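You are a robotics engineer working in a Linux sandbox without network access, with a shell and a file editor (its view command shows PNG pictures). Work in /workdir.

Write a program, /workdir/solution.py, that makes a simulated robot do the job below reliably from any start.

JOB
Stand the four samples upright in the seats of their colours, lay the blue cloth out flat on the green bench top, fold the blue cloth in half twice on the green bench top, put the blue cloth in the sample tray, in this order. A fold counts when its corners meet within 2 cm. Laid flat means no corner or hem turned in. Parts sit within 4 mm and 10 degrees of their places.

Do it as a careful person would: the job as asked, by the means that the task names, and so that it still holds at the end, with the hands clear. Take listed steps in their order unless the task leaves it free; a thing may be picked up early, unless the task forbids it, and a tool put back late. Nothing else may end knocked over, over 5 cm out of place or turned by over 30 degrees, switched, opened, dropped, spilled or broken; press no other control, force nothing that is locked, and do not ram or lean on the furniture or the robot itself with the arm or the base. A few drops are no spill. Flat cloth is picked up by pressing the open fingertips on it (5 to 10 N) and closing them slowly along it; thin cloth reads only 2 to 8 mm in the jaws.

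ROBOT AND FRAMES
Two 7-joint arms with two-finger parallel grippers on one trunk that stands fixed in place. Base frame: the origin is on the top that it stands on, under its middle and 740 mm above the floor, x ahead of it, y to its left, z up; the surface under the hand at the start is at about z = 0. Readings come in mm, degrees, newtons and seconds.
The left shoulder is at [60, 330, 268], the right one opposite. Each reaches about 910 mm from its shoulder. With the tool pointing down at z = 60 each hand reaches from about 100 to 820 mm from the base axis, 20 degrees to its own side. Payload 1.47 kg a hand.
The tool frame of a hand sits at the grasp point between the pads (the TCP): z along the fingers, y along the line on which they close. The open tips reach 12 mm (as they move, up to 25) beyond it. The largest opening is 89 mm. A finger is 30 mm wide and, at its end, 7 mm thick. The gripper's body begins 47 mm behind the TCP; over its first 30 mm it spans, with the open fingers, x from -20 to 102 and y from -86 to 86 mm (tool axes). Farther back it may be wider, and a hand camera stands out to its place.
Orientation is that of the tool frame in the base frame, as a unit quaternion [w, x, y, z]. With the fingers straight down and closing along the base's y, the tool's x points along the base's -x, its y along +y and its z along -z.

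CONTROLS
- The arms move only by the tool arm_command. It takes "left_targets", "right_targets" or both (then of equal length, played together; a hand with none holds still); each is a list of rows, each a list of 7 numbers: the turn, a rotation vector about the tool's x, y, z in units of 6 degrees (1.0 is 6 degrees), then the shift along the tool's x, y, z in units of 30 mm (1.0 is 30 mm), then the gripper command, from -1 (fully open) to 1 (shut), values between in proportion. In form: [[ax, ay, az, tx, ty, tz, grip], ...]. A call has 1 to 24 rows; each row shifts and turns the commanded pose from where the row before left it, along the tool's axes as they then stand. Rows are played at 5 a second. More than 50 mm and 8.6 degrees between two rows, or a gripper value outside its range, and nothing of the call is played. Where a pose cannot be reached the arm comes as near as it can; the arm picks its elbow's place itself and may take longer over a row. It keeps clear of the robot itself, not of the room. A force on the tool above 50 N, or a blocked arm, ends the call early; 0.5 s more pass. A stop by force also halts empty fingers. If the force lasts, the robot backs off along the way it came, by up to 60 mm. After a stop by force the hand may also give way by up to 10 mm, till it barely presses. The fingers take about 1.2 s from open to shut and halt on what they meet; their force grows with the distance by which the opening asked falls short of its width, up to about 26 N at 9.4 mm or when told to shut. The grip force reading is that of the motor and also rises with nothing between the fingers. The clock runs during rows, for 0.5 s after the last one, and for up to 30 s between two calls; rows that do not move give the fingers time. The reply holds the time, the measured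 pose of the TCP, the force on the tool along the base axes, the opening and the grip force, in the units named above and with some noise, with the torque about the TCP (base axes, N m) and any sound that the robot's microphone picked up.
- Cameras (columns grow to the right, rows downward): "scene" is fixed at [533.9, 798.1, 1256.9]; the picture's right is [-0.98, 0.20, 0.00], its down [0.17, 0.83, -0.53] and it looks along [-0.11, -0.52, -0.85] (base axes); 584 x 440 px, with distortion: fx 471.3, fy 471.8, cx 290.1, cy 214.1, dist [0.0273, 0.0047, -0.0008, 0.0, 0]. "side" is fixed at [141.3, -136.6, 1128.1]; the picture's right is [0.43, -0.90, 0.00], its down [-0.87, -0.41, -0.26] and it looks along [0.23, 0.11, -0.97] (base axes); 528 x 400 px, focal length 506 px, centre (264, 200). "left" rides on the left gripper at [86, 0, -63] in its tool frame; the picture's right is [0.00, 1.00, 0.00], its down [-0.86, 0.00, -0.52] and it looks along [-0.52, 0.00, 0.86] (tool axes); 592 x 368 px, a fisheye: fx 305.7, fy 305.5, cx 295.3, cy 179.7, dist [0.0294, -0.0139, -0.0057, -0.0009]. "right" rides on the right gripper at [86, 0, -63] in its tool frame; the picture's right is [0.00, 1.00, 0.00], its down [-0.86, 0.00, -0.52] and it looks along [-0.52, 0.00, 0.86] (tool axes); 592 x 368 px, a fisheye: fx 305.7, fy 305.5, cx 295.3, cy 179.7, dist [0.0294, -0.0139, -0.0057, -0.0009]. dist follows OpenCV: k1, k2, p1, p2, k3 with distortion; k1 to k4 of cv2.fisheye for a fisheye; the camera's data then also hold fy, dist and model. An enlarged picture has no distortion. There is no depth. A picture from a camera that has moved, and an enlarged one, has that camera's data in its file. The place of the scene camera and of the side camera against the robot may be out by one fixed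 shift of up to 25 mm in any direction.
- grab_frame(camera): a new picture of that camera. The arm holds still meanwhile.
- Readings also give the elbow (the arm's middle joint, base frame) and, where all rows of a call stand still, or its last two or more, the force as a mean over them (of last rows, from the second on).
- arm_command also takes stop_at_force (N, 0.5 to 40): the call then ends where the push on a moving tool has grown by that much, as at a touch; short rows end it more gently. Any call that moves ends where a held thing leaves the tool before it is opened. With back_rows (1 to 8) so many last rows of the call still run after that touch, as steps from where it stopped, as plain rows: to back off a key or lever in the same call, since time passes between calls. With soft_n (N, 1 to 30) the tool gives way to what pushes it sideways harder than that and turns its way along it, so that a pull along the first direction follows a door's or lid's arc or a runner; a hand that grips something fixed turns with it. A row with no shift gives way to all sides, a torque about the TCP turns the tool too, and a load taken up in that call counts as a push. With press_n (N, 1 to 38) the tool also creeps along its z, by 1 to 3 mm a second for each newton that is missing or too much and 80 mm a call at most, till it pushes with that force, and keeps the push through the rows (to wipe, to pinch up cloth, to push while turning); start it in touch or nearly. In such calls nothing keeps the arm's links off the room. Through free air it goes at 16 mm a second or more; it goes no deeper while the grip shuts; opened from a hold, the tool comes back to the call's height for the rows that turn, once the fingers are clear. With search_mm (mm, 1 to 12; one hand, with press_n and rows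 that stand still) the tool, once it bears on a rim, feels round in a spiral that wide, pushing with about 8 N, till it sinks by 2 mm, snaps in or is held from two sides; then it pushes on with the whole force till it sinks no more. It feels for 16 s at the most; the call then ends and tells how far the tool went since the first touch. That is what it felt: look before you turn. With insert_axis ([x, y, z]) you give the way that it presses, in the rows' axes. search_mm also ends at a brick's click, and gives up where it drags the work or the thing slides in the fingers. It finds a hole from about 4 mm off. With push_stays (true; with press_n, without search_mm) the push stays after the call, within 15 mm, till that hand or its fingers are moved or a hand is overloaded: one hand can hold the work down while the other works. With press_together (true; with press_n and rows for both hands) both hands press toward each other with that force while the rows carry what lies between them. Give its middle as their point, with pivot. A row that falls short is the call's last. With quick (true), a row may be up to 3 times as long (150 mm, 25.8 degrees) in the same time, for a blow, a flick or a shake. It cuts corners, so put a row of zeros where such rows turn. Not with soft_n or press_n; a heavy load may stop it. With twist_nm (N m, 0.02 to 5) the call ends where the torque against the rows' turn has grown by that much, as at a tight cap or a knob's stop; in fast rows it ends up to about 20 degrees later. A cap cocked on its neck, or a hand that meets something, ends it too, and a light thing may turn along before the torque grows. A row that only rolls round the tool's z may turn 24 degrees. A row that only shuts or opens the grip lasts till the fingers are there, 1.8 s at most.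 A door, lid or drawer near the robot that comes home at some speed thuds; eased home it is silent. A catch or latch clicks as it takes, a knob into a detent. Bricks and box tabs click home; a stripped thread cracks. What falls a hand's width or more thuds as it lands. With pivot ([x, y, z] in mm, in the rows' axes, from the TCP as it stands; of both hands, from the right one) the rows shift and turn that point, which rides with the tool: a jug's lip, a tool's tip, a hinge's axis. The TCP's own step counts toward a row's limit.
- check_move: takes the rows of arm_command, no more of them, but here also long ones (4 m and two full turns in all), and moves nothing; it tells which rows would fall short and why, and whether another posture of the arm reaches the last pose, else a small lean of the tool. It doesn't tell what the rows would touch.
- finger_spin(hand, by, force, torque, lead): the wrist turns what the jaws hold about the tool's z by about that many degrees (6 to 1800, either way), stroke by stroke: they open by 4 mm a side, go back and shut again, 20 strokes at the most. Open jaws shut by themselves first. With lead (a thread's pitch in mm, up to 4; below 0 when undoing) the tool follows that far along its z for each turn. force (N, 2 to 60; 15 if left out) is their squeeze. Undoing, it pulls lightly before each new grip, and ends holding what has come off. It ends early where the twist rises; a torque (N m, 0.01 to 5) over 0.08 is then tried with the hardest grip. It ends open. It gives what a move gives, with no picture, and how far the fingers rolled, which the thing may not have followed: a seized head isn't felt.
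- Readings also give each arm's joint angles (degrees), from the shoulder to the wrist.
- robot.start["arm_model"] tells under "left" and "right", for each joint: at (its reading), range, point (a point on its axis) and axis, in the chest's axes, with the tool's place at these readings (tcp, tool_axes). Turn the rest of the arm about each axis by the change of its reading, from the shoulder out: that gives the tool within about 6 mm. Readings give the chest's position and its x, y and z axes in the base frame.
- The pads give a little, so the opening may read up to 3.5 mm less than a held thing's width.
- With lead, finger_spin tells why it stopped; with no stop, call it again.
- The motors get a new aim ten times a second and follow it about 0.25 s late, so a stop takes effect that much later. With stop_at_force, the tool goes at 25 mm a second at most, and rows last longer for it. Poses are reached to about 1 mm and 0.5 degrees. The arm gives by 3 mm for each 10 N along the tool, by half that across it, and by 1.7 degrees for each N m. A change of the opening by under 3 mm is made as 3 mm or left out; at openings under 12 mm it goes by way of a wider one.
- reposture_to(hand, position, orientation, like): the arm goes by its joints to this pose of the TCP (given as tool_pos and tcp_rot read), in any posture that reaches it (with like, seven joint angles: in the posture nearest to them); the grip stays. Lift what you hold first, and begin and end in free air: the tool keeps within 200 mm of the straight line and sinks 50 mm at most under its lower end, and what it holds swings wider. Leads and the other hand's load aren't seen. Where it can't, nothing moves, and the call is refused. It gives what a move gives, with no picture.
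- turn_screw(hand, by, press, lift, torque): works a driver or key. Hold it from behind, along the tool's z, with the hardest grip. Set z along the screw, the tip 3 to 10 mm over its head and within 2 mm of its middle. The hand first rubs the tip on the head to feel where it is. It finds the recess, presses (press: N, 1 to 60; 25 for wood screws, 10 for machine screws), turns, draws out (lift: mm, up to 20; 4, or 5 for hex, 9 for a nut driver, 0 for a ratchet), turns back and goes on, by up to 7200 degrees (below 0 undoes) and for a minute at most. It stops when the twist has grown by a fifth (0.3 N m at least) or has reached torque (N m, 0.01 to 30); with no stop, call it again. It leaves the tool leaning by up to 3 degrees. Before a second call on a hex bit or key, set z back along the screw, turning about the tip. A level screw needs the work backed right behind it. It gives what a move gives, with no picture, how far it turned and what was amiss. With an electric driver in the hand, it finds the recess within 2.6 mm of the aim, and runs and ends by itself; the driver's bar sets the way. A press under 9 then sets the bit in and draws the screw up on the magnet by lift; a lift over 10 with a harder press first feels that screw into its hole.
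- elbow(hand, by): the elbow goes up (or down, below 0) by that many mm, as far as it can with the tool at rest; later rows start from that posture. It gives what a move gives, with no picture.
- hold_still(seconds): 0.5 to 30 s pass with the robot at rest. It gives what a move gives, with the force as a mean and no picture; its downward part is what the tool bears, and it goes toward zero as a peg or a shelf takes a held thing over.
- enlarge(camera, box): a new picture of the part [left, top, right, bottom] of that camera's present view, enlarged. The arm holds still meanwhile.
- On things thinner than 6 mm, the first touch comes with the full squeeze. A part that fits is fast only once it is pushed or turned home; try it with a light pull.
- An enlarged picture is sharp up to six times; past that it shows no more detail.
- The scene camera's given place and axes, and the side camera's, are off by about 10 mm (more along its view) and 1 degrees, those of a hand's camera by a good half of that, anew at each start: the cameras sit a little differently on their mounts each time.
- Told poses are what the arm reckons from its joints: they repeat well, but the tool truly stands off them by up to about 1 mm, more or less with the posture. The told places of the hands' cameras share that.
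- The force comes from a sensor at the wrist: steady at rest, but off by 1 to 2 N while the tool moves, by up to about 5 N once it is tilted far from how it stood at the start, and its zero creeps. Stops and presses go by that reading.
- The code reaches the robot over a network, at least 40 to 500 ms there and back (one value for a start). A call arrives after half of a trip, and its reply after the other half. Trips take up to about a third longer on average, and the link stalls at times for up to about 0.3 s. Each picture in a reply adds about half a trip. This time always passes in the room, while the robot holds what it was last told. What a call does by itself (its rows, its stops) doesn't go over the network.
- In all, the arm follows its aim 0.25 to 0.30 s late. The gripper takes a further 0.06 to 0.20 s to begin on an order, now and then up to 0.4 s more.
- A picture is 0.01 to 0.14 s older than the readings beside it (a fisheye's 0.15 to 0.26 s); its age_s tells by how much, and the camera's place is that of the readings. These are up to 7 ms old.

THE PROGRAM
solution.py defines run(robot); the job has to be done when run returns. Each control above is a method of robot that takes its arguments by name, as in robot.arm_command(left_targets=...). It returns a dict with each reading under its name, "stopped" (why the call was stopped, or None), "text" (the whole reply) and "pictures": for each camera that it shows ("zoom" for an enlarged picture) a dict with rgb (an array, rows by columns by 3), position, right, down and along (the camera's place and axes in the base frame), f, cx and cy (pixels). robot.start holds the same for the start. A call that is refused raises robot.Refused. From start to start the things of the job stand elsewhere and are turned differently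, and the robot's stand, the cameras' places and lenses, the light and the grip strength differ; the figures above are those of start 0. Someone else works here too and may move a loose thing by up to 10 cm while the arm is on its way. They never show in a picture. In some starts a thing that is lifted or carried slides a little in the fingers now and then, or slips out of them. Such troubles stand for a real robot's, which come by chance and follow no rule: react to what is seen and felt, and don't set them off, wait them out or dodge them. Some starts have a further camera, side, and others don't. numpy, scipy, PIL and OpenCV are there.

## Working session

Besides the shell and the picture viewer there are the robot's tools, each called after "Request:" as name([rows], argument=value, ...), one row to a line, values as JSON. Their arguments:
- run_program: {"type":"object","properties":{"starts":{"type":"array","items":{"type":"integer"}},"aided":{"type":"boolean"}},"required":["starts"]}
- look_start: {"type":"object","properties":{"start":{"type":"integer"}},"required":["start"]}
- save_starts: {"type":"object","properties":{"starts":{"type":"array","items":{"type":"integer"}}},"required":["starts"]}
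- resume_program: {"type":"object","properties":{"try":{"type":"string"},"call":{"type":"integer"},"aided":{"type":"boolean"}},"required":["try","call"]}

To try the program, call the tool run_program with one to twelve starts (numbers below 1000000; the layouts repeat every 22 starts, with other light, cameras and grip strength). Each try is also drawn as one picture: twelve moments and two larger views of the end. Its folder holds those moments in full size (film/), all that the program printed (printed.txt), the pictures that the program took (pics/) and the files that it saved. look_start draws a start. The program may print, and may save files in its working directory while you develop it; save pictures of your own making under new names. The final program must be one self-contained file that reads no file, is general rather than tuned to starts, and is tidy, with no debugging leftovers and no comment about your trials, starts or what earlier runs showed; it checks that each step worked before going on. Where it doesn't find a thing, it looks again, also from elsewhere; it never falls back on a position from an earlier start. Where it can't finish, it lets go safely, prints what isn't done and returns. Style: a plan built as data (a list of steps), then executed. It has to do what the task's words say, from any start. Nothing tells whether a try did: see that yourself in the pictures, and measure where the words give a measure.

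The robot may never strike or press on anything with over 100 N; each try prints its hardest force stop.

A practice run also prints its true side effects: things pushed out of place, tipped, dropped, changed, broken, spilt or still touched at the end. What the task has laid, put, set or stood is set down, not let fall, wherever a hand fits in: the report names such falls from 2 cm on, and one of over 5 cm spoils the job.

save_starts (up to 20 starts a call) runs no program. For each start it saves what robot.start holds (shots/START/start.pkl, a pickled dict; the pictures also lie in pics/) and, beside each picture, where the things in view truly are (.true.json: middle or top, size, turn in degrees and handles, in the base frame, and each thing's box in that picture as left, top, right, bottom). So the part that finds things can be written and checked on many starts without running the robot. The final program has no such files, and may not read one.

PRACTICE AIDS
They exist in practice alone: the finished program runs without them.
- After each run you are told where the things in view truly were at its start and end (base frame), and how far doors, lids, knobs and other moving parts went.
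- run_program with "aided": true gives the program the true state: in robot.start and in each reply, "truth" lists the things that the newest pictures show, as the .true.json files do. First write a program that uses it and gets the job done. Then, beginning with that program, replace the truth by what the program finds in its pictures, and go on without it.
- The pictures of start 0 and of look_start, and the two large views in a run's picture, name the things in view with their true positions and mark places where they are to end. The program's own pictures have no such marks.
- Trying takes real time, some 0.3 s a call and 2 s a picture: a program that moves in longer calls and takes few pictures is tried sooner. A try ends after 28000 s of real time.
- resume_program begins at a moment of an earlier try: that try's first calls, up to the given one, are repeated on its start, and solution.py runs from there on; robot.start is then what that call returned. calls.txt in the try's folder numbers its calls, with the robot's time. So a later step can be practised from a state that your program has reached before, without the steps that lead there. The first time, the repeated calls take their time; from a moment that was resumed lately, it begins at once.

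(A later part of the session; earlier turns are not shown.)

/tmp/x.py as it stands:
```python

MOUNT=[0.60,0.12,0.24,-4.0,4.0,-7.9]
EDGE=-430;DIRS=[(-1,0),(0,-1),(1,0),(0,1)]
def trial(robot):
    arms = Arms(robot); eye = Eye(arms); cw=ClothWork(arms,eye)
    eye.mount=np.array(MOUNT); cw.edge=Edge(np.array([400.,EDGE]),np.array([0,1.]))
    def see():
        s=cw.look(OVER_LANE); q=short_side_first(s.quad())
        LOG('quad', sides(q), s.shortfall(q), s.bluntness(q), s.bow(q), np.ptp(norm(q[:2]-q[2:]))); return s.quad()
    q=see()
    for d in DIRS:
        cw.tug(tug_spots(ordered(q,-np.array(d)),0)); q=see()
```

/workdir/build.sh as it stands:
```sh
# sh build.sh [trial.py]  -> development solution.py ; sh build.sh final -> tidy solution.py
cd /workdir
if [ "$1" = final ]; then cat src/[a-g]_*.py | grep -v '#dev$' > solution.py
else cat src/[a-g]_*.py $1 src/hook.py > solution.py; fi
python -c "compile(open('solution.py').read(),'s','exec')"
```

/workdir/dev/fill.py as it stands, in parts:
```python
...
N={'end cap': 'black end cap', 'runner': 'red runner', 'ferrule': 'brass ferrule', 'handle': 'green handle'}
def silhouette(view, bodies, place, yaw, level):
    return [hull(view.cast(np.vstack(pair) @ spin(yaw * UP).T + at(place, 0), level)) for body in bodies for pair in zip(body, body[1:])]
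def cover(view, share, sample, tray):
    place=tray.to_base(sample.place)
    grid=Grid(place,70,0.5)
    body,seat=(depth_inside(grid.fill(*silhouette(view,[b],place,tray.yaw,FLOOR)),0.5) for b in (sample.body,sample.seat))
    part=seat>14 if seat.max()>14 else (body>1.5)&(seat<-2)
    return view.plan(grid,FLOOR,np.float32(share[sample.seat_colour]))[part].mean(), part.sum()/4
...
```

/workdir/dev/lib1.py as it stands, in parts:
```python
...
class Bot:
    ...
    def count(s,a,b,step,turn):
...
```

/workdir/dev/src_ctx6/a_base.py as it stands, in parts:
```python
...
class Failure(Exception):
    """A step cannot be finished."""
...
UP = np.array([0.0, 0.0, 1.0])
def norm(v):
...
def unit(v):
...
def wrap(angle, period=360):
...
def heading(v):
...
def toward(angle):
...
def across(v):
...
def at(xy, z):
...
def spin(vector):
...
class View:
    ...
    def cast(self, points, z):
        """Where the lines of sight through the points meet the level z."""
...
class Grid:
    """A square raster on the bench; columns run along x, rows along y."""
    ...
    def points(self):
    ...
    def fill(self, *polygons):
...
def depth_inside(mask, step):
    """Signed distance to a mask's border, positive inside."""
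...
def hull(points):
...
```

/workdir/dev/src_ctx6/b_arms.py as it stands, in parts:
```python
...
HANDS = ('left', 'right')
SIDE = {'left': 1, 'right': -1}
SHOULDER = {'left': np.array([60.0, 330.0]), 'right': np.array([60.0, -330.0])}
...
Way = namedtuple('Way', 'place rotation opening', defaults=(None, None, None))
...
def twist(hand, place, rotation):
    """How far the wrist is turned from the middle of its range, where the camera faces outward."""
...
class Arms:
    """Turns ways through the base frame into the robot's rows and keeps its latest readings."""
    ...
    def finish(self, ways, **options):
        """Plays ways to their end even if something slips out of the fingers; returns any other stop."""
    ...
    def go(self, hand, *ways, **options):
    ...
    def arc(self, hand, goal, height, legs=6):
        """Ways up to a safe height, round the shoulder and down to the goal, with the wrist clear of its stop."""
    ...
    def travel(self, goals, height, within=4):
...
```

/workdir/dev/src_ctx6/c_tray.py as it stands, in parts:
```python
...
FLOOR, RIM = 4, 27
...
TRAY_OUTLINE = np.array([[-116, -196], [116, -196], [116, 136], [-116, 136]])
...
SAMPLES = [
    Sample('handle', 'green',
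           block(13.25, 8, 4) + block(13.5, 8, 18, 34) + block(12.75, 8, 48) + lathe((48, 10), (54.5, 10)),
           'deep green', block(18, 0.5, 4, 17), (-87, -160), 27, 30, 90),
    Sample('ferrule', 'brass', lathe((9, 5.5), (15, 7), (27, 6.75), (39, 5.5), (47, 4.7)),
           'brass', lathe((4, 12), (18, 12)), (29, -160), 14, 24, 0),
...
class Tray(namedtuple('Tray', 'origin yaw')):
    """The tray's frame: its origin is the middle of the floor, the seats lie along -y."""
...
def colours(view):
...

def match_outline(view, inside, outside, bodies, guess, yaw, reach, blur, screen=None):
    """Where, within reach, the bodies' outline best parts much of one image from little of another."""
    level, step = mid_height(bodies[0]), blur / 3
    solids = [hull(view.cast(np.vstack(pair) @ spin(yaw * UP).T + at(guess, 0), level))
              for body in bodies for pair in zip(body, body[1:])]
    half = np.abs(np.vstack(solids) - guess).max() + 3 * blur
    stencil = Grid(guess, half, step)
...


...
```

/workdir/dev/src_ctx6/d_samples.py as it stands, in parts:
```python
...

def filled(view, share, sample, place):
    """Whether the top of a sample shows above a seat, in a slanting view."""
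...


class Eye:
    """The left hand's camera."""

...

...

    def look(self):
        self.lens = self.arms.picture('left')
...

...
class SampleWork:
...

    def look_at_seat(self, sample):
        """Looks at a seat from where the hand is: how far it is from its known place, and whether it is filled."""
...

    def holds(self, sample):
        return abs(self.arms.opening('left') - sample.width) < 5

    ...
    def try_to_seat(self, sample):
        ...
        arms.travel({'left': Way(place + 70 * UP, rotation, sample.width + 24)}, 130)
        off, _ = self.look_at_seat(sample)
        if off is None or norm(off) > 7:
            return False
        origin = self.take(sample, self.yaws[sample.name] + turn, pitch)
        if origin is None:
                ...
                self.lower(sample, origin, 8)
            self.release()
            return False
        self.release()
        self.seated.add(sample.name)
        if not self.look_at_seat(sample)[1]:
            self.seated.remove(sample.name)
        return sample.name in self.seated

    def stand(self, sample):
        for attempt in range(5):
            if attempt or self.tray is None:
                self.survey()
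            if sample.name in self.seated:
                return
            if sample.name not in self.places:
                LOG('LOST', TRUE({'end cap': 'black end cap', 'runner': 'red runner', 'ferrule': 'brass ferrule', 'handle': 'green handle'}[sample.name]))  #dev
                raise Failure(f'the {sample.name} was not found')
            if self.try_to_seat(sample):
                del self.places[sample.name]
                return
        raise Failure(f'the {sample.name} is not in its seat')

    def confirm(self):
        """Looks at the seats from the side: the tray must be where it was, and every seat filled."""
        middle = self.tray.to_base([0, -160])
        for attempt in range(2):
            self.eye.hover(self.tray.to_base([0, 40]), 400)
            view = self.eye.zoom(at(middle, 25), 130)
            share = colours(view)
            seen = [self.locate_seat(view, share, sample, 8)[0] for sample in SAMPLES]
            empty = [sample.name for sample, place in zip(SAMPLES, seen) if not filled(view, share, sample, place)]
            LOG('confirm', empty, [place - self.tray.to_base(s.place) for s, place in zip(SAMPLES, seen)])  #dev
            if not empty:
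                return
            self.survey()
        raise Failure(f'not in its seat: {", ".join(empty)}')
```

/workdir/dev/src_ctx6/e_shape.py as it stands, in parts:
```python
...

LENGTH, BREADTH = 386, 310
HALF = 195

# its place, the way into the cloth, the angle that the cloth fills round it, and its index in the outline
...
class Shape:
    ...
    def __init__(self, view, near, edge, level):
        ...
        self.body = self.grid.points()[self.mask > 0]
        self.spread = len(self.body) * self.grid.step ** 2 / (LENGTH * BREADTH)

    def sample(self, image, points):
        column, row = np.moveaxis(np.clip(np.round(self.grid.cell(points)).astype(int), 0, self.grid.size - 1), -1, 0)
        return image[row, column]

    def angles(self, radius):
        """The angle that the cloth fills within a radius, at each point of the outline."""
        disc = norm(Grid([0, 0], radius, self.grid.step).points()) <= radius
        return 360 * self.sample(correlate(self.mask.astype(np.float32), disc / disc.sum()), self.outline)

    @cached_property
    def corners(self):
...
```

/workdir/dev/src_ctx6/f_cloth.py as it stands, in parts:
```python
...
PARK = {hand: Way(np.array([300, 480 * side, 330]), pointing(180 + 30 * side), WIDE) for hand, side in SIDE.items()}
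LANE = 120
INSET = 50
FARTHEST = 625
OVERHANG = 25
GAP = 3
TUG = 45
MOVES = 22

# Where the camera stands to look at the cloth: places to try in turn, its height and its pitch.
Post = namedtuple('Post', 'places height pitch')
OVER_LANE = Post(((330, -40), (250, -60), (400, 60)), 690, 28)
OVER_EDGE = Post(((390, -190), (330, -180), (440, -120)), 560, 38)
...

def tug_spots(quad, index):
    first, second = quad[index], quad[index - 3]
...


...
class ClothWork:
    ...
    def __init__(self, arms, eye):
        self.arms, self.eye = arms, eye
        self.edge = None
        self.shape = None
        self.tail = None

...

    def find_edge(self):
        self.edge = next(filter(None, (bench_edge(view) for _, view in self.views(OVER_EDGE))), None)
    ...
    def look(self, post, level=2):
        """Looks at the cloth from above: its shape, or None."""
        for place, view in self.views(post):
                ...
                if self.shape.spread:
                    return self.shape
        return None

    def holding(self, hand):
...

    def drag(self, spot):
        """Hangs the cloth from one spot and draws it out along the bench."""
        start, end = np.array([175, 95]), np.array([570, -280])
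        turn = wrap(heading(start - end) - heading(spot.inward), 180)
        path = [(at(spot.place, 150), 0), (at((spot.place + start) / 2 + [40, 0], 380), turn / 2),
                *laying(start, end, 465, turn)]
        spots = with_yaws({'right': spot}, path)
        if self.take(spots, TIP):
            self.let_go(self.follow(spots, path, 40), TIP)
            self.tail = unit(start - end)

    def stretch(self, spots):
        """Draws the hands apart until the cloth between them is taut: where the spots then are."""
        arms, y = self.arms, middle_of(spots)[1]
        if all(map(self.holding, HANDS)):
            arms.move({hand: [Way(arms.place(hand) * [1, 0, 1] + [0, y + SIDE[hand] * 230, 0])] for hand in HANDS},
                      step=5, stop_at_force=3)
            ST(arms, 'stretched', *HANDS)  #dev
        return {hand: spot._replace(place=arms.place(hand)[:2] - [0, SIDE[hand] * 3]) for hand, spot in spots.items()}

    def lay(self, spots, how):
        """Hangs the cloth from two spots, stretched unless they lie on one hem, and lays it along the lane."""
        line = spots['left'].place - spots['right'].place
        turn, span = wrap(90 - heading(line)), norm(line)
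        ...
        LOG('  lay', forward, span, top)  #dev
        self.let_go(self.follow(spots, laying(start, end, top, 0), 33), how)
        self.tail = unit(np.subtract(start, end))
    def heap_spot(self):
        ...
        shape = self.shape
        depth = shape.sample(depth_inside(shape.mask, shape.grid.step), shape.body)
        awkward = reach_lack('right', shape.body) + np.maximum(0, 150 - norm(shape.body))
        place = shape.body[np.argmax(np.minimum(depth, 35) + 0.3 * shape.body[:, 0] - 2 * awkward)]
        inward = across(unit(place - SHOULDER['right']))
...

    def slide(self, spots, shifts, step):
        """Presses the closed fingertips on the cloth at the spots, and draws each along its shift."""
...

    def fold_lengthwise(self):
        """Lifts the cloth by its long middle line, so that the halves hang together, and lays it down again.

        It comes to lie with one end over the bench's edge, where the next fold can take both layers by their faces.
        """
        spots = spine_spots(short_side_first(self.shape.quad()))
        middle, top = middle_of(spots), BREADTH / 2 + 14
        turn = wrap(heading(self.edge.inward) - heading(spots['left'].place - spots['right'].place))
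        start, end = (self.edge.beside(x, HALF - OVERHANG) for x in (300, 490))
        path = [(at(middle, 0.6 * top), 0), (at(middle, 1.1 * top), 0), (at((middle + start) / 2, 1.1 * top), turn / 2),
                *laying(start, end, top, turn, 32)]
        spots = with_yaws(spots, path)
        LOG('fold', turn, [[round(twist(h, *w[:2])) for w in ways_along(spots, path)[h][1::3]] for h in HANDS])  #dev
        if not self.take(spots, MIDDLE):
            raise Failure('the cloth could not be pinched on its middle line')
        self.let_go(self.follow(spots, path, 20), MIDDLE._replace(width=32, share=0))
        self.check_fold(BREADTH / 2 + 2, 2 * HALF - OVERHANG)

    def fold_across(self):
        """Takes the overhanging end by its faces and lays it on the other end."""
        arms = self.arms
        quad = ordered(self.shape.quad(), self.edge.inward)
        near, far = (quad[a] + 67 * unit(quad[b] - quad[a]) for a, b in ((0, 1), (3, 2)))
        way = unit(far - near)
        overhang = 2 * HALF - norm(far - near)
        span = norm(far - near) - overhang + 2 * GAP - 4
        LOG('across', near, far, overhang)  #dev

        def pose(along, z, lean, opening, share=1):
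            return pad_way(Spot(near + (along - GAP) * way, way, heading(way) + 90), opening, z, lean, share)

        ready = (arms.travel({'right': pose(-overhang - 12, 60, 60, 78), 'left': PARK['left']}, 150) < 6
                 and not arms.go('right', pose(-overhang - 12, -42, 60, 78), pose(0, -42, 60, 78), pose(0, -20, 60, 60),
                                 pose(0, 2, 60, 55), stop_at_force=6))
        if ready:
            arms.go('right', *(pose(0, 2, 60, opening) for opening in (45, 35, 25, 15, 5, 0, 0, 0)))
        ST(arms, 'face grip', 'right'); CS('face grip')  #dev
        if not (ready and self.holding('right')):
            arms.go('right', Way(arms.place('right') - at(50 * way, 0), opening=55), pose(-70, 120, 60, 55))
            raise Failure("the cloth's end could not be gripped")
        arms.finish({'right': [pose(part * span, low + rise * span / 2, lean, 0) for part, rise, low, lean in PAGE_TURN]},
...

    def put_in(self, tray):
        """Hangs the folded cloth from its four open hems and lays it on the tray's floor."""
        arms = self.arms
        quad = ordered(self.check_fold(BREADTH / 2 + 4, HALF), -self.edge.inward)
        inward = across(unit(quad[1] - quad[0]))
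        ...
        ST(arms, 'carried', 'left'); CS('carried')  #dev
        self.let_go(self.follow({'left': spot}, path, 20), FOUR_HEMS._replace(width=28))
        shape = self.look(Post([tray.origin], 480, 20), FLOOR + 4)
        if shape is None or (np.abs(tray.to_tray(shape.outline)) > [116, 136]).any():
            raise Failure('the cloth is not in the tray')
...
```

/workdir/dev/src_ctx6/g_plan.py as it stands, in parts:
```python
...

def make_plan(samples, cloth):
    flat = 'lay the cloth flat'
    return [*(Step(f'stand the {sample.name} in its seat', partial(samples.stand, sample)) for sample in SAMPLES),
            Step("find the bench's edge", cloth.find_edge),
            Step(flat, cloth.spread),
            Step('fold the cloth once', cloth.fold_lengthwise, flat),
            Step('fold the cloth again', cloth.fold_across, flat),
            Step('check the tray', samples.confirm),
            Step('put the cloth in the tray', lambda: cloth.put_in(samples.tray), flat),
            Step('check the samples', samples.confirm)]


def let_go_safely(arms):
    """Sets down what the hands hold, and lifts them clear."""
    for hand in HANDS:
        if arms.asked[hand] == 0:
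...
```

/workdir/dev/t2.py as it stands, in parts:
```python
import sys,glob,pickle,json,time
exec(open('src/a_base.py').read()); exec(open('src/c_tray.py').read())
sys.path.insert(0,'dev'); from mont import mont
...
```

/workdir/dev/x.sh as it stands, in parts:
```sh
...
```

View /workdir/v/m.png

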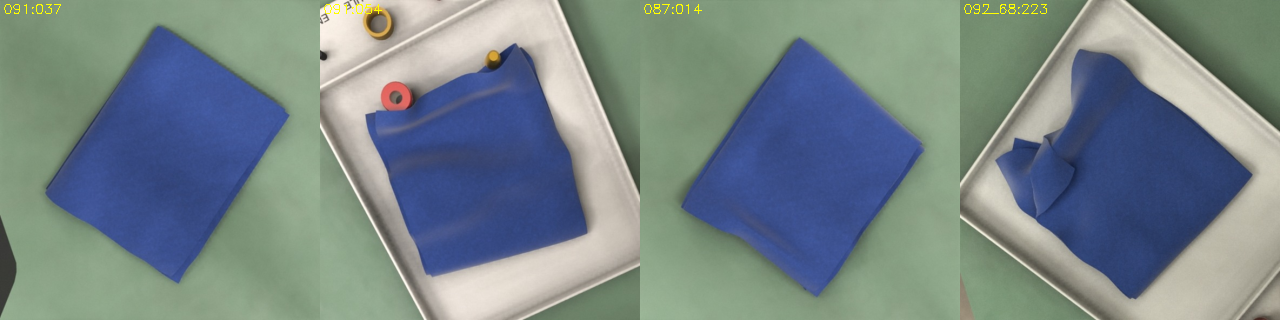

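```bash
cd /workdir; python - <<'E'
import re
def sub(f,a,b,n=1):
    s=open('src/'+f).read(); assert s.count(a)>=1,(f,a); s=s.replace(a,b) if n==0 else s.replace(a,b,n); open('src/'+f,'w').write(s)
def between(f,a,b,new):
    s=open('src/'+f).read(); i=s.index(a); j=s.index(b,i) if b else len(s); open('src/'+f,'w').write(s[:i]+new+s[j:])

# ---- tray
sub('c_tray.py','''def match_outline(''','''def silhouette(view, bodies, place, yaw, level):
    """The polygons that bodies cover at a level, as the camera sees them."""
    return [hull(view.cast(np.vstack(pair) @ spin(yaw * UP).T + at(place, 0), level))
            for body in bodies for pair in zip(body, body[1:])]


def match_outline(''')
sub('c_tray.py','''    solids = [hull(view.cast(np.vstack(pair) @ spin(yaw * UP).T + at(guess, 0), level))
              for body in bodies for pair in zip(body, body[1:])]
''','''    solids = silhouette(view, bodies, guess, yaw, level)
''')
between('d_samples.py','def filled(','class Eye','''def filled(view, share, sample, tray):
    """Whether a sample's colour shows beyond its seat in a slanting view, or in the middle of a wide seat."""
    place = tray.to_base(sample.place)
    grid = Grid(place, 70, 0.5)
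    body, seat = (depth_inside(grid.fill(*silhouette(view, [outlines], place, tray.yaw, FLOOR)), grid.step)
                  for outlines in (sample.body, sample.seat))
    part = seat > 14 if seat.max() > 14 else (body > 1.5) & (seat < -2)
    cover = view.plan(grid, FLOOR, np.float32(share[sample.seat_colour]))[part]
    LOG('  cover', sample.name, len(cover), cover.sum() / max(1, len(cover)))  #dev
    return cover.sum() > 0.25 * len(cover)


''')
between('d_samples.py','    def look_at_seat(','    def holds(','''    def view_seat(self, sample):
        view = self.eye.zoom(at(self.tray.to_base(sample.place), 25), 60)
        return view, colours(view)

''')
sub('d_samples.py','''        off, _ = self.look_at_seat(sample)
        if off is None or norm(off) > 7:
            return False
''','''        seen, score = self.locate_seat(*self.view_seat(sample), sample, 12)
        off = seen - tray.to_base(sample.place)
        LOG('seat', sample.name, off, score)  #dev
        if score < 0.4 or norm(off) > 7:
            return False
''')
between('d_samples.py','''        self.release()
        self.seated.add(sample.name)''',None,'''        self.release()
        return filled(*self.view_seat(sample), sample, tray)

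    def filled_seats(self):
        """Looks at the row of seats at a slant, past the fingers: the samples that stand where they should."""
        tray = self.tray
        middle = tray.to_base([0, -160])
        post = min((tray.to_base([0, y]) for y in (-360, 40)), key=lambda p: abs(norm(p - SHOULDER['left']) - 400))
        self.eye.hover(post, 380, np.clip(wrap(heading(middle - post) - heading(post - SHOULDER['left'])), -85, 85))
        view = self.eye.zoom(at(middle, 25), 130)
        share = colours(view)
        return {sample.name for sample in SAMPLES if filled(view, share, sample, tray)}

    def stand(self, sample):
        """Stands a sample in its seat; after a try that failed, everything is measured anew."""
        for attempt in range(5):
            if sample.name in self.seated:
                return
            if attempt or sample.name not in self.places:
                self.survey()
            seat = self.tray.to_base(sample.place)
            if norm(self.places.get(sample.name, seat) - seat) > 20:
                done = self.try_to_seat(sample)
            else:
                done = sample.name in self.filled_seats()
                LOG('LOST?', done, TRUE({'end cap': 'black end cap', 'runner': 'red runner', 'ferrule': 'brass ferrule', 'handle': 'green handle'}[sample.name]))  #dev
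            if done:
                self.seated.add(sample.name)
                self.places.pop(sample.name, None)
                return
        raise Failure(f'the {sample.name} is not in its seat')

    def confirm(self):
        """Fails unless every seat is filled; the tray is measured anew if it is not where it was."""
        if len(self.filled_seats()) < len(SAMPLES):
            self.survey()
            self.seated = self.filled_seats()
        if len(self.seated) < len(SAMPLES):
            raise Failure('a sample has left its seat')
''')

# ---- shape
sub('e_shape.py','''LENGTH, BREADTH = 386, 310
HALF = 195
''','''LENGTH, BREADTH = 390, 312
HALF = LENGTH / 2
''')
sub('e_shape.py','''        self.spread = len(self.body) * self.grid.step ** 2 / (LENGTH * BREADTH)
''','''        self.spread = len(self.body) * self.grid.step ** 2 / (LENGTH * BREADTH)
        self.light = cv2.GaussianBlur(np.log(view.plan(self.grid, level, r + g + b) + 10), (0, 0), 0.8)

    @cached_property
    def depth(self):
        return depth_inside(self.mask, self.grid.step)

    def creases(self):
        """The places well inside the outline where the shading shows a tuck or the edge of a layer."""
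        slope = np.hypot(*np.gradient(self.light, self.grid.step))
        return self.grid.points()[(slope > 0.03) & (self.depth > 18)]
''')
sub('f_cloth.py','depth = shape.sample(depth_inside(shape.mask, shape.grid.step), shape.body)','depth = shape.sample(shape.depth, shape.body)')

# ---- cloth
sub('f_cloth.py','''LANE = 120
INSET = 50
FARTHEST = 625
OVERHANG = 25
GAP = 3
TUG = 45
MOVES = 22
''','''INSET = 50  # from a corner to the grip on its hem
FARTHEST = 625  # the camera stays this side of the wall
OVERHANG = 25  # of the folded strip, over the bench's edge
MOVES = 22  # to open the cloth, at most
''')
sub('f_cloth.py','OVER_LANE = Post(((330, -40), (250, -60), (400, 60)), 690, 28)','OVER_LANE = Post(((330, -40), (250, -60), (400, 60), (380, 400), (150, 650)), 690, 28)')
sub('f_cloth.py','''        self.edge = None
        self.shape = None''','''        self.edge = None
        self.lane = None
        self.shape = None''')
between('f_cloth.py','    def find_edge(','    def look(','''    def find_room(self, tray):
        """Finds the bench's edge, and the lane: how far left the left hand may lay the cloth, clear of the tray."""
        self.lane = min(120, tray.to_base(TRAY_OUTLINE)[:, 1].min() - 75)
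        self.edge = next(filter(None, (bench_edge(view) for _, view in self.views(OVER_EDGE))), None)
        if self.edge is None:
            raise Failure("the bench's edge was not found")

''')
sub('f_cloth.py','"""Looks at the cloth from above: its shape, or None."""','"""Looks at the cloth from above, and from elsewhere if it does not show: its shape."""')
sub('f_cloth.py','''                    return self.shape
        return None
''','''                    return self.shape
        raise Failure('the cloth was not found')
''')
between('f_cloth.py','    def drag(','    def stretch(','''    def drag(self, spot):
        """Hangs the cloth from one spot and draws it out along the bench; the left hand fetches what lies far left."""
        if reach_lack('right', spot.place) > reach_lack('left', spot.place) + 20:
            return self.fetch(spot)
        start, end = np.array([175, self.lane - 25]), np.array([570, -280])
        turn = wrap(heading(start - end) - heading(spot.inward), 180)
        path = [(at(spot.place, 150), 0), (at((spot.place + start) / 2 + [40, 0], 380), turn / 2),
                *laying(start, end, 465, turn)]
        spots = with_yaws({'right': spot}, path)
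        if self.take(spots, TIP):
            self.let_go(self.follow(spots, path, 40), TIP)
            self.tail = unit(start - end)

    def fetch(self, spot):
        """Brings the cloth to where both hands reach it, high over the tray."""
        spots = with_yaws({'left': spot})
        path = laying((320, 60), (400, -200), 430, -50 - heading(spot.place - SHOULDER['left']))
        if self.take(spots, TIP):
            self.arms.finish({'left': self.arms.arc('left', ways_along(spots, path)['left'][0], 500)}, step=25)
            self.let_go(self.follow(spots, path, 30), TIP)
        self.tail = None

''')
sub('f_cloth.py','LANE - ','self.lane - ',0)
sub('f_cloth.py','''        awkward = reach_lack('right', shape.body) + np.maximum(0, 150 - norm(shape.body))
''','''        awkward = np.minimum(reach_lack('right', shape.body), reach_lack('left', shape.body) + 40)
        awkward += np.maximum(0, 150 - norm(shape.body))
''')
between('f_cloth.py','    def slide(','    def fold_lengthwise(','''    def slide(self, spots, shifts, step, opening=12):
        """Presses the fingertips on the cloth at the spots, and draws each along its shift."""
        arms, spots = self.arms, with_yaws(spots)
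        if self.touch(lambda z: {hand: pad_way(spot, opening, z, share=0.5) for hand, spot in spots.items()}, 6):
            arms.finish({hand: [Way(arms.place(hand) + at(shifts[hand], 0))] for hand in spots}, step=step, press_n=6)
        arms.finish({hand: [Way(at(arms.place(hand), 100))] for hand in spots})

    def square_up(self, quad, _):
        """Draws the cloth's shorter diagonal out."""
        diagonals = quad[:2] - quad[2:]
        short = np.argmin(norm(diagonals))
        way, length = unit(diagonals[short]), min(3 + np.ptp(norm(diagonals)) / 3, 14)
        spots = share_out(Spot(quad[short] - 60 * way, -way), Spot(quad[short + 2] + 60 * way, way))
        self.slide(spots, {hand: -length * spot.inward for hand, spot in spots.items()}, 1.5)

    def tug_length(self, quad, index):
        """How far there is room to draw the cloth by one of its hems."""
        spots = tug_spots(quad, index)
        for length in (45, 35, 25):
            shift = -length * spots['left'].inward
            ends = {hand: spot._replace(place=spot.place + shift) for hand, spot in spots.items()}
            x, y = (quad + shift).T
            if (max(hardship(spots), hardship(ends)) < 90 and x.min() > 130 and x.max() < FARTHEST
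                    and y.max() < self.lane + 65):
                return length
        return 0

    def tug(self, quad, index):
        """Draws the cloth along the bench by one hem, which unrolls the hem that trails."""
        spots, length = tug_spots(quad, index), self.tug_length(quad, index)
        apart = unit(spots['left'].place - spots['right'].place)
        self.slide(spots, {hand: -length * spot.inward + SIDE[hand] * 3 * apart for hand, spot in spots.items()}, 5)

    def remedies(self, quad, slack):
        """What may help against each flaw of an open cloth: moves, each with its corner or hem."""
        shape, short = self.shape, full_sides(quad) - sides(quad)
        found = []
        for corner in np.flatnonzero((shape.bluntness(quad) > slack) | (shape.shortfall(quad) > 13 + slack)):
            found += [(self.smooth_corner, corner), (self.tug, (corner + 1) % 4), (self.tug, (corner + 2) % 4)]
        for side in (0, 1):
            if short[side::2].mean() > 4 + slack or short[side::2].max() > 9 + slack:
                found += [(self.tug, side + 1), (self.tug, (side + 3) % 4)]
        if np.ptp(norm(quad[:2] - quad[2:])) > 8 + slack:
            found += [(self.square_up, 0), (self.square_up, 1)]
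        return found

    def touch_up(self, slack):
        """Takes the last curls and the skew out of an open cloth: whether it then lies flat."""
        tried = []
        while self.shape.spread > 0.88:
            shape, quad = self.shape, ordered(self.shape.quad(), (1, 0))
            LOG('quad', full_sides(quad) - sides(quad), shape.shortfall(quad), shape.bluntness(quad), shape.bow(quad), np.ptp(norm(quad[:2] - quad[2:])), len(shape.creases()), [near_truth(q) for q in quad])  #dev
            if (max(abs(sides(quad) - full_sides(quad))) > 24 or shape.bow(quad) > 16
                    or max(shape.shortfall(quad)) > 35 or hardship(spine_spots(short_side_first(quad))) > 60):
                break
            needed = self.remedies(quad, slack)
            # The hem by which the cloth was laid down tends to curl, even where that hardly shows.
            first = [] if tried or self.tail is None else [(self.tug, np.argmax((quad + np.roll(quad, -1, 0)) @ self.tail))]
            untried = [(move, index) for move, index in first + needed
                       if (move, index) not in tried and (move != self.tug or self.tug_length(quad, index))]
            if not untried or len(tried) > 5:
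                return not needed
            move, index = untried[0]
            LOG('TOUCH', move.__name__, index)  #dev
            tried.append((move, index))
            move(quad, index)
            self.look(OVER_LANE)
        return False

    def spread(self):
        """Works on the cloth until it lies flat and square, with all its corners out."""
        self.tail = None
        best, idle, rounds = 0, 0, 0
        for _ in range(MOVES):
            rounds += self.look(OVER_LANE).spread > 0.94
            if self.touch_up(slack=np.clip(rounds - 2, 0, 3)):
                return
            opened = self.shape.spread
            best, idle = (opened, 0) if opened > min(best + 0.03, 0.88) or idle == 3 else (best, idle + 1)
            self.open_further(stuck=idle == 3)
        raise Failure('the cloth does not lie flat')

''')
sub('f_cloth.py','''def tug_spots(''','''def full_sides(quad):
    """The sides of the flat cloth, in the order of a quad's."""
    return np.roll([BREADTH, LENGTH] * 2, np.argmin(sides(quad)))


def tug_spots(''')
between('f_cloth.py','    def fold_lengthwise(','    def put_in(','''    def fold_lengthwise(self):
        """Lifts the cloth by its long middle line, so that the halves hang together, and lays it down again.

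        It comes to lie with one end near the bench's edge, after a long draw that unrolls the lower half's hem.
        """
        spots = spine_spots(short_side_first(self.shape.quad()))
        middle, top = middle_of(spots), BREADTH / 2 + 13
        turn = wrap(heading(self.edge.inward) - heading(spots['left'].place - spots['right'].place))
        last = next(x for x in range(560, 0, -10) if not reach_lack('left', self.edge.beside(x, LENGTH - 20)))
        start, end = (self.edge.beside(x, HALF + 15) for x in (last - 260, last))
        path = [(at(middle, 0.6 * top), 0), (at(middle, 1.1 * top), 0), (at((middle + start) / 2, 1.1 * top), turn / 2),
                *laying(start, start + 0.73 * (end - start), top, turn, 32), (at(end, 32), turn)]
        spots = with_yaws(spots, path)
        LOG('fold', turn, [[round(twist(h, *w[:2])) for w in ways_along(spots, path)[h][1::3]] for h in HANDS])  #dev
        if not self.take(spots, MIDDLE):
            raise Failure('the cloth could not be pinched on its middle line')
        self.let_go(self.follow(spots, path, 20), MIDDLE._replace(width=32, share=0))
        self.check_fold(BREADTH / 2 + 1, LENGTH)

    def draw_to_edge(self):
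        """Slides the folded strip till one end hangs over the edge, where both layers can be taken by their faces."""
        for tries_left in (2, 1, 0):
            quad = ordered(self.shape.quad(), self.edge.inward)
            near, far = (quad[0] + quad[1]) / 2, (quad[2] + quad[3]) / 2
            way, lack = unit(far - near), self.edge.depth(far) - (LENGTH - OVERHANG)
            LOG('lack', lack)  #dev
            if abs(lack) < 7:
                return
            if tries_left:
                place = far - (self.edge.depth(far) - 25 - max(lack, 0)) * way if lack > 0 else far - 35 * way
                self.slide({'right': Spot(place, across(way))}, {'right': -lack * way}, 4, opening=75)
                self.look(OVER_EDGE, 4)
        raise Failure("the cloth's end does not hang over the edge")

    def grip_end(self, pose, overhang):
        """Brings one finger up under the overhanging end and closes the other on it: whether they hold it."""
        arms = self.arms
        if (arms.travel({'right': pose(-overhang - 12, 60, 60, 78), 'left': PARK['left']}, 150) < 6
                and not arms.go('right', pose(-overhang - 12, -42, 60, 78), pose(0, -42, 60, 78), pose(0, -20, 60, 60),
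                                pose(0, 2, 60, 55), stop_at_force=6)):
            arms.go('right', *(pose(0, 2, 60, opening) for opening in (45, 35, 25, 15, 5, 0, 0, 0)))
            ST(arms, 'face grip', 'right'); CS('face grip')  #dev
            if self.holding('right'):
                return True
            arms.finish({'right': [pose(0, 2, 60, 55)]}, rows=5)
        ST(arms, 'NO GRIP', 'right')  #dev
        arms.finish({'right': [Way(arms.place('right') - at(55 * self.edge.inward, 0)), pose(-70, 120, 60, 55)]})
        return False

    def fold_across(self):
        """Takes the strip's end by its faces, over the bench's edge, and lays it on the other end."""
        arms = self.arms

        def pose(along, z, lean, opening, share=1):
            return pad_way(Spot(near + (along - gap) * way, way, heading(way) + 90), opening, z, lean, share)

        for gap in (5, 10, 14):
            self.draw_to_edge()
            quad = ordered(self.shape.quad(), self.edge.inward)
            near, far = (quad[a] + 67 * unit(quad[b] - quad[a]) for a, b in ((0, 1), (3, 2)))
            way, overhang = unit(far - near), LENGTH - norm(far - near)
            LOG('across', near, far, overhang)  #dev
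            if self.grip_end(pose, overhang):
                break
            self.look(OVER_EDGE, 4)
        else:
            raise Failure("the cloth's end could not be gripped")
        span = LENGTH - 2 * (overhang - gap) - 4
        arms.finish({'right': [pose(part * span, low + rise * span / 2, lean, 0) for part, rise, low, lean in PAGE_TURN]},
                    step=20)
        ST(arms, 'turned', 'right'); CS('turned')  #dev
        arms.finish({'right': [pose(span, 16, -22, 14, 0)]}, rows=4)
        arms.finish({'right': [pose(span + 25, 50, -22, 14, 0), pose(span + 25, 130, -22, 14, 0)]}, step=10)
        self.check_fold(BREADTH / 2 + 3, HALF)

    def check_fold(self, breadth, length):
        """Fails unless the cloth shows as a smooth rectangle of this size; returns its corners."""
        shape = self.look(OVER_EDGE, 4)
        quad = ordered(shape.quad(), self.edge.inward)
        misfit = sides(quad) - [breadth, length] * 2
        LOG('FOLD', misfit, shape.bow(quad), shape.shortfall(quad), len(shape.creases()), GAPS(1 if length > 300 else 2))  #dev
        if max(abs(misfit)) > 11 or shape.bow(quad) > 11 or max(shape.shortfall(quad)) > 18 or len(shape.creases()) > 20:
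            raise Failure("the fold's corners do not meet")
        return quad

''')
sub('f_cloth.py','self.check_fold(BREADTH / 2 + 4, HALF), -self.edge.inward','self.check_fold(BREADTH / 2 + 3, HALF), -self.edge.inward')
between('f_cloth.py','        shape = self.look(Post([tray.origin]',None,'''
    def check_in(self, tray):
        """Fails unless the cloth lies within the tray's rim, still folded."""
        shape = self.look(Post([tray.origin, tray.to_base([0, 60])], 480, 20), FLOOR + 4)
        quad = ordered(shape.quad(), toward(tray.yaw + 90))
        misfit = sides(quad) - [BREADTH / 2 + 3, HALF] * 2
        LOG('TRAY', misfit, shape.bow(quad), shape.shortfall(quad), len(shape.creases()), np.abs(tray.to_tray(shape.outline)).max(0), GAPS(2))  #dev
        if (np.abs(tray.to_tray(shape.outline)) > [116, 136]).any():
            raise Failure('the cloth is not in the tray')
        if max(misfit) > 14 or min(misfit) < -30 or shape.bow(quad) > 16:
            raise Failure('the cloth has not stayed folded')
''')
sub('f_cloth.py','''        self.let_go(self.follow({'left': spot}, path, 20), FOUR_HEMS._replace(width=28))

''','''        self.let_go(self.follow({'left': spot}, path, 20), FOUR_HEMS._replace(width=28))

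''')
between('g_plan.py','def make_plan','def let_go_safely','''def make_plan(samples, cloth):
    seating = [Step(f'stand the {sample.name} in its seat', partial(samples.stand, sample)) for sample in SAMPLES]
    first, flat = seating[0].name, 'lay the cloth flat'
    return [*seating,
            Step('find room for the cloth', lambda: cloth.find_room(samples.tray)),
            Step(flat, cloth.spread),
            Step('fold the cloth once', cloth.fold_lengthwise, flat),
            Step('fold the cloth again', cloth.fold_across, flat),
            Step('check the tray', samples.confirm, first),
            Step('put the cloth in the tray', lambda: cloth.put_in(samples.tray), flat),
            Step('check the samples', samples.confirm, first),
            Step('check the cloth in the tray', lambda: cloth.check_in(samples.tray), flat)]


''')
E
cat > dev/e51.py <<'E'
def trial(robot):
    arms = Arms(robot); eye = Eye(arms); cw=ClothWork(arms,eye)
    eye.mount=np.array(MOUNT); cw.edge=Edge(np.array([400.,EDGE]),np.array([0,1.])); cw.lane=120
    cw.look(OVER_LANE); cw.tail=np.array(TAIL)
    LOG('flat', cw.touch_up(0))
    cw.fold_lengthwise(); cw.fold_across()
    if TRAY:
        sw=SampleWork(arms,eye); sw.tray=Tray(np.array(TRAY[0],float),TRAY[1]); sw.seated={s.name for s in SAMPLES}
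        sw.confirm(); cw.put_in(sw.tray); sw.confirm(); cw.check_in(sw.tray)
E
grep -h survey runs/092_start68/log.txt runs/092_start67/log.txt | cut -c1-100; sed -n '/def put_in/,$p' src/f_cloth.py | tail -22
```

```text
#14 survey 24 [0.13,0.28,0.17,10.3,-0.03,-13.5] ([134,635],38.0) {handle:[155,690] ferrule:[141,552]
#14 survey 24 [0.60,0.12,0.24,-4.0,4.0,-7.9] ([150,572],189) {handle:[105,535] ferrule:[183,648] run

        spot, path, ways = min((plan(sense, side) for sense in (1, -1) for side in (90, -90)), key=strain)
        LOG('carry', spot, strain((spot, path, ways)), [norm(wrist('left', *w[:2])) for w in ways])  #dev
        if not self.take({'left': spot}, FOUR_HEMS):
            raise Failure('the folded cloth could not be picked up')
        self.follow({'left': spot}, [(at(spot.place + 0.3 * HALF * inward, 0.55 * top), 0),
                                     (at(hem + (HALF - 12) * inward, 1.1 * top), 0)], 20)
        ST(arms, 'hangs', 'left'); CS('hangs')  #dev
        arms.finish({'left': arms.arc('left', ways[0], top + 80)}, step=25)
        ST(arms, 'carried', 'left'); CS('carried')  #dev
        self.let_go(self.follow({'left': spot}, path, 20), FOUR_HEMS._replace(width=28))

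    def check_in(self, tray):
        """Fails unless the cloth lies within the tray's rim, still folded."""
        shape = self.look(Post([tray.origin, tray.to_base([0, 60])], 480, 20), FLOOR + 4)
        quad = ordered(shape.quad(), toward(tray.yaw + 90))
        misfit = sides(quad) - [BREADTH / 2 + 3, HALF] * 2
        LOG('TRAY', misfit, shape.bow(quad), shape.shortfall(quad), len(shape.creases()), np.abs(tray.to_tray(shape.outline)).max(0), GAPS(2))  #dev
        if (np.abs(tray.to_tray(shape.outline)) > [116, 136]).any():
            raise Failure('the cloth is not in the tray')
        if max(misfit) > 14 or min(misfit) < -30 or shape.bow(quad) > 16:
            raise Failure('the cloth has not stayed folded')
```

```bash
cd /workdir; python - <<'E'
exec(open('dev/ed.py').read()) if __import__('os').path.exists('dev/ed.py') else open('dev/ed.py','w').write('''
def sub(f,a,b,n=1):
    s=open('/workdir/src/'+f).read(); assert s.count(a)>=1,(f,a); s=s.replace(a,b) if n==0 else s.replace(a,b,n); open('/workdir/src/'+f,'w').write(s)
def between(f,a,b,new):
    s=open('/workdir/src/'+f).read(); i=s.index(a); j=s.index(b,i) if b else len(s); open('/workdir/src/'+f,'w').write(s[:i]+new+s[j:])
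''')
exec(open('dev/ed.py').read())
sub('f_cloth.py','self.edge.beside(x, LENGTH - 20)','self.edge.beside(x, LENGTH - 40)')
sub('f_cloth.py','if abs(lack) < 7:','if -8 < lack < 5:')
sub('f_cloth.py',"place = far - (self.edge.depth(far) - 25 - max(lack, 0)) * way if lack > 0 else far - 35 * way","place = far - (LENGTH - OVERHANG - 25 if lack > 0 else 35) * way")
E
sh dev/x.sh e51.py 092_start68 "EDGE=-379; TAIL=(1,0); TRAY=([134,635],38.0)"
```

```text
(no output)
```

Request:
resume_program(try="092_start68", call=155, aided=true)

```text
start 68: the program ran to its end; ended at 391 s after 29 calls; force stops 0; side effects: none; picture: runs/095_start68/film.png
truly, at the start (base frame, mm): green handle middle [154.0, 689.0, 30.0], turned 38.0 degrees; red runner middle [209.0, 612.0, 20.0], turned 38.0 degrees; brass ferrule middle [141.0, 552.0, 27.0], turned 38.0 degrees; black end cap middle [86.0, 630.0, 16.0], turned 38.0 degrees; blue cloth middle [229.0, -89.0, 20.0], its own corners [[209.0, -85.0, 1.0], [250.0, -206.0, 5.0], [254.0, -166.0, 41.0], [125.0, 22.0, 2.0]], 26% lying open; green bench top top [345.0, 245.0, 0.0], turned -90.0 degrees; sample tray top [133.0, 635.0, 4.0], turned 38.0 degrees; sample tray middle [152.0, 611.0, 14.0], turned 38.0 degrees
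truly, at the end (base frame, mm): green handle middle [165.0, 455.0, 31.0], turned 37.0 degrees; red runner middle [211.0, 491.0, 21.0], turned 36.0 degrees; brass ferrule middle [256.0, 528.0, 28.0], turned 37.0 degrees; black end cap middle [301.0, 564.0, 17.0], turned 37.0 degrees; blue cloth middle [493.0, -168.0, 2.0], its own corners [[419.0, 27.0, 1.0], [418.0, 25.0, 1.0], [421.0, -364.0, 4.0], [481.0, -305.0, 1.0]], 51% lying open; green bench top top [345.0, 245.0, 0.0], turned -90.0 degrees; sample tray top [134.0, 635.0, 4.0], turned 38.0 degrees
```

```bash
cd /workdir; cut -c1-220 runs/095_start68/log.txt; python dev/all.py 1 260 "[1,3,5,7]"
```

```text
#5 look 0.98 (((506,167,1),(199,162,1),(193,-212,6),(501,-212,4)),0.96,16.0)
#5 quad [0.69,1.73,3.4,9.6] [6.6,8.6,6.2,3.9] [0,0,0,0] 10.7 2.6 42 (1@9,2@5,3@5,0@4)
#5 TOUCH tug 2
#15 look 0.99 (((550,169,1),(236,167,1),(236,-216,5),(545,-215,1)),0.97,12.0)
#15 quad [-0.01,2.4,-0.00,5.6] [3.0,5.7,6.2,3.0] [0,0,0,0] 3.3 1.69 0 (1@3,2@4,3@5,0@5)
#15 flat True
#15 fold 0.20 ((-61,-37,-53),(68,93,92))
#20 pinched t369 ([389,149,26],[0,0,8],2.0) ([387,-200,26],[1,0,6],2.0)
#29 look 0.50 (((419,27,1),(418,25,1),(421,-364,4),(481,-305,1)),0.51,14.0)
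#29 FOLD [1.60,1.51,-2.7,1.51] 17.5 [5.5,1.23,25.7,3.4] 0 ([1.00,2.0,0.00],[60.0,59.0,-3.0])
#29 CRASH Traceback (most recent call last):
  File "solution.py", line 1561, in run
    try: _run(_Proxy(robot))
         ~~~~^^^^^^^^^^^^^^^
  File "solution.py", line 1512, in trial
    cw.fold_lengthwise(); cw.fold_across()
    ~~~~~~~~~~~~~~~~~~^^
  File "solution.py", line 1341, in fold_lengthwise
    self.check_fold(BREADTH / 2 + 1, LENGTH)
    ~~~~~~~~~~~~~~~^^^^^^^^^^^^^^^^^^^^^^^^^
  File "solution.py", line 1406, in check_fold
    raise Failure("the fold's corners do not meet")
<run_path>.Failure: the fold's corners do not meet

#29 END real 204
```

View /workdir/v/m.png

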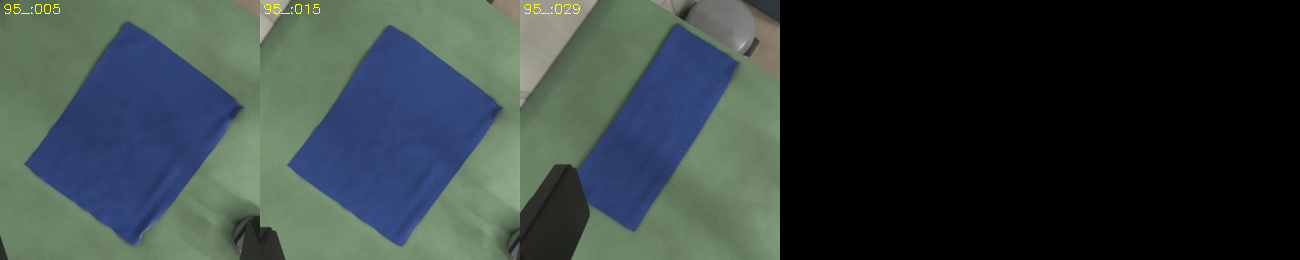

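```bash
cd /workdir; cat > dev/e52.py <<'E'
def trial(robot):
    arms = Arms(robot); eye = Eye(arms); self=ClothWork(arms,eye)
    eye.mount=np.array(MOUNT); self.edge=Edge(np.array([400.,EDGE]),np.array([0,1.])); self.lane=120
    self.look(OVER_LANE)
    spots = spine_spots(short_side_first(self.shape.quad()))
    middle, top = middle_of(spots), BREADTH / 2 + 13
    turn = wrap(heading(self.edge.inward) - heading(spots['left'].place - spots['right'].place))
    start, end = (self.edge.beside(x, HALF + 15) for x in (300, 490))
    path = eval(PATH)
    spots = with_yaws(spots, path)
    self.take(spots, MIDDLE)
    for k in range(len(path)):
        spots2=self.follow(spots, path[k:k+1], 20); CS('%d %s'%(k,_f(path[k][0])))
        if k in PICS: 
            for c in ('scene',): robot.grab_frame(camera=c)
    self.let_go(spots2, MIDDLE._replace(width=32, share=0)); CS('end'); LOG(GAPS(1))
E
sh dev/x.sh e52.py 092_start68 "EDGE=-379; PICS=(2,5); PATH='[(at(middle, 0.6 * top), 0), (at(middle, 1.1 * top), 0), (at((middle + start) / 2, 1.1 * top), turn / 2), *laying(start, end, top, turn, 32)]'"
```

```text
(no output)
```

Request:
resume_program(try="095_start68", call=170, aided=true)

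```text
start 68: the program ran to its end; ended at 388 s after 22 calls; force stops 0; side effects: none; picture: runs/096_start68/film.png
truly, at the start (base frame, mm): green handle middle [154.0, 689.0, 30.0], turned 38.0 degrees; red runner middle [209.0, 612.0, 20.0], turned 38.0 degrees; brass ferrule middle [141.0, 552.0, 27.0], turned 38.0 degrees; black end cap middle [86.0, 630.0, 16.0], turned 38.0 degrees; blue cloth middle [229.0, -89.0, 20.0], its own corners [[209.0, -85.0, 1.0], [250.0, -206.0, 5.0], [254.0, -166.0, 41.0], [125.0, 22.0, 2.0]], 26% lying open; green bench top top [345.0, 245.0, 0.0], turned -90.0 degrees; sample tray top [133.0, 635.0, 4.0], turned 38.0 degrees; sample tray middle [152.0, 611.0, 14.0], turned 38.0 degrees
truly, at the end (base frame, mm): green handle middle [165.0, 455.0, 31.0], turned 37.0 degrees; red runner middle [211.0, 491.0, 21.0], turned 36.0 degrees; brass ferrule middle [256.0, 528.0, 28.0], turned 37.0 degrees; black end cap middle [301.0, 564.0, 17.0], turned 37.0 degrees; blue cloth middle [422.0, -170.0, 2.0], its own corners [[349.0, 26.0, 1.0], [349.0, 24.0, 1.0], [350.0, -366.0, 2.0], [355.0, -365.0, 1.0]], 50% lying open; green bench top top [345.0, 245.0, 0.0], turned -90.0 degrees; sample tray top [134.0, 635.0, 4.0], turned 38.0 degrees
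```

```bash
cd /workdir; cut -c1-220 runs/096_start68/log.txt
```

```text
#5 look 0.99 (((550,169,1),(236,167,1),(236,-216,5),(545,-215,1)),0.97,12.0)
#10 pinched t370 ([389,150,26],[1,1,9],2.0) ([389,-199,26],[1,0,8],2.0)
#11    0 [387,-24.3,101] [[491,167,1],[281,167,1],[278,-218,3],[488,-214,1]]
#12    1 [387,-24.3,186] [[403,170,19],[395,167,22],[394,-221,20],[410,-214,24]]
#13    2 [344,-96.7,186] [[353,97,19],[345,94,22],[340,-294,20],[362,-285,24]]
#15    3 [300,-169,179] [[309,25,11],[301,22,14],[297,-366,14],[319,-357,18]]
#16    4 [300,-169,169] [[317,25,2],[307,22,5],[299,-365,4],[317,-359,7]]
#17    5 [338,-169,153] [[313,24,1],[303,22,1],[300,-365,1],[320,-357,1]]
#19    6 [467,-169,44.3] [[332,26,1],[331,25,1],[329,-366,1],[339,-365,1]]
#20    7 [490,-169,32.0] [[350,26,1],[349,24,1],[350,-366,2],[355,-365,1]]
#22    end [[349,26,1],[349,24,1],[350,-366,2],[355,-365,1]]
#22 ([0.00,2.0,0.00],[5.0,1.00,-1.00])
#22 END real 187
```

```bash
cd /workdir; python - <<'E'
exec(open('dev/ed.py').read())
sub('f_cloth.py','''    def drag(''','''    def set_down(self, spots, path, step, how):
        """Lets the hanging cloth come to rest at the start of a path, lays it along the rest, and lets go."""
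        self.follow(spots, path[:1], step)
        self.arms.move({hand: [Way()] for hand in spots}, rows=5)
        self.let_go(self.follow(spots, path[1:], step), how)

    def drag(''')
sub('f_cloth.py','''        path = [(at(spot.place, 150), 0), (at((spot.place + start) / 2 + [40, 0], 380), turn / 2),
                *laying(start, end, 465, turn)]
        spots = with_yaws({'right': spot}, path)
        if self.take(spots, TIP):
            self.let_go(self.follow(spots, path, 40), TIP)
''','''        up = [(at(spot.place, 150), 0), (at((spot.place + start) / 2 + [40, 0], 380), turn / 2)]
        down = laying(start, end, 465, turn)
        spots = with_yaws({'right': spot}, up + down)
        if self.take(spots, TIP):
            self.follow(spots, up, 40)
            self.set_down(spots, down, 40, TIP)
''')
sub('f_cloth.py','self.let_go(self.follow(spots, path, 30), TIP)','self.set_down(spots, path, 30, TIP)')
sub('f_cloth.py','self.let_go(self.follow(spots, laying(start, end, top, 0), 33), how)','self.set_down(spots, laying(start, end, top, 0), 33, how)')
sub('f_cloth.py',"self.let_go(self.follow({'left': spot}, path, 20), FOUR_HEMS._replace(width=28))","self.set_down({'left': spot}, path, 20, FOUR_HEMS._replace(width=28))")
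between('f_cloth.py','''        """Lifts the cloth by its long middle line''','''        self.check_fold(BREADTH / 2 + 1''','''        """Lifts the cloth by its long middle line, so that the halves hang together, and lays it near the edge."""
        spots = spine_spots(short_side_first(self.shape.quad()))
        middle, top = middle_of(spots), BREADTH / 2 + 13
        turn = wrap(heading(self.edge.inward) - heading(spots['left'].place - spots['right'].place))
        start, end = (self.edge.beside(x, HALF + 15) for x in (300, 490))
        up = [(at(middle, 0.6 * top), 0), (at(middle, 1.1 * top), 0), (at((middle + start) / 2, 1.1 * top), turn / 2)]
        down = laying(start, end, top, turn, 32)
        spots = with_yaws(spots, up + down)
        if not self.take(spots, MIDDLE):
            raise Failure('the cloth could not be pinched on its middle line')
        self.follow(spots, up, 20)
        self.set_down(spots, down, 20, MIDDLE._replace(width=32, share=0))
''')
sub('f_cloth.py','''    def look(''','''    def over_strip(self):
        return Post([self.edge.beside(x, depth) for x, depth in ((410, 290), (350, 330))], 560, 38)

    def look(''')
sub('f_cloth.py','self.look(OVER_EDGE, 4)','self.look(self.over_strip(), 4)',0)
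E
cat > dev/e51.py <<'E'
def trial(robot):
    arms = Arms(robot); eye = Eye(arms); cw=ClothWork(arms,eye)
    eye.mount=np.array(MOUNT); cw.edge=Edge(np.array([400.,EDGE]),np.array([0,1.])); cw.lane=120
    cw.look(OVER_LANE)
    if TAIL: cw.tail=np.array(TAIL); LOG('flat', cw.touch_up(0))
    cw.fold_lengthwise(); cw.fold_across()
    if TRAY:
        sw=SampleWork(arms,eye); sw.tray=Tray(np.array(TRAY[0],float),TRAY[1]); sw.seated={s.name for s in SAMPLES}
        sw.confirm(); cw.put_in(sw.tray); sw.confirm(); cw.check_in(sw.tray)
E
sh dev/x.sh e51.py 092_start68 "EDGE=-379; TAIL=None; TRAY=([134,635],38.0)"
```

```text
(no output)
```

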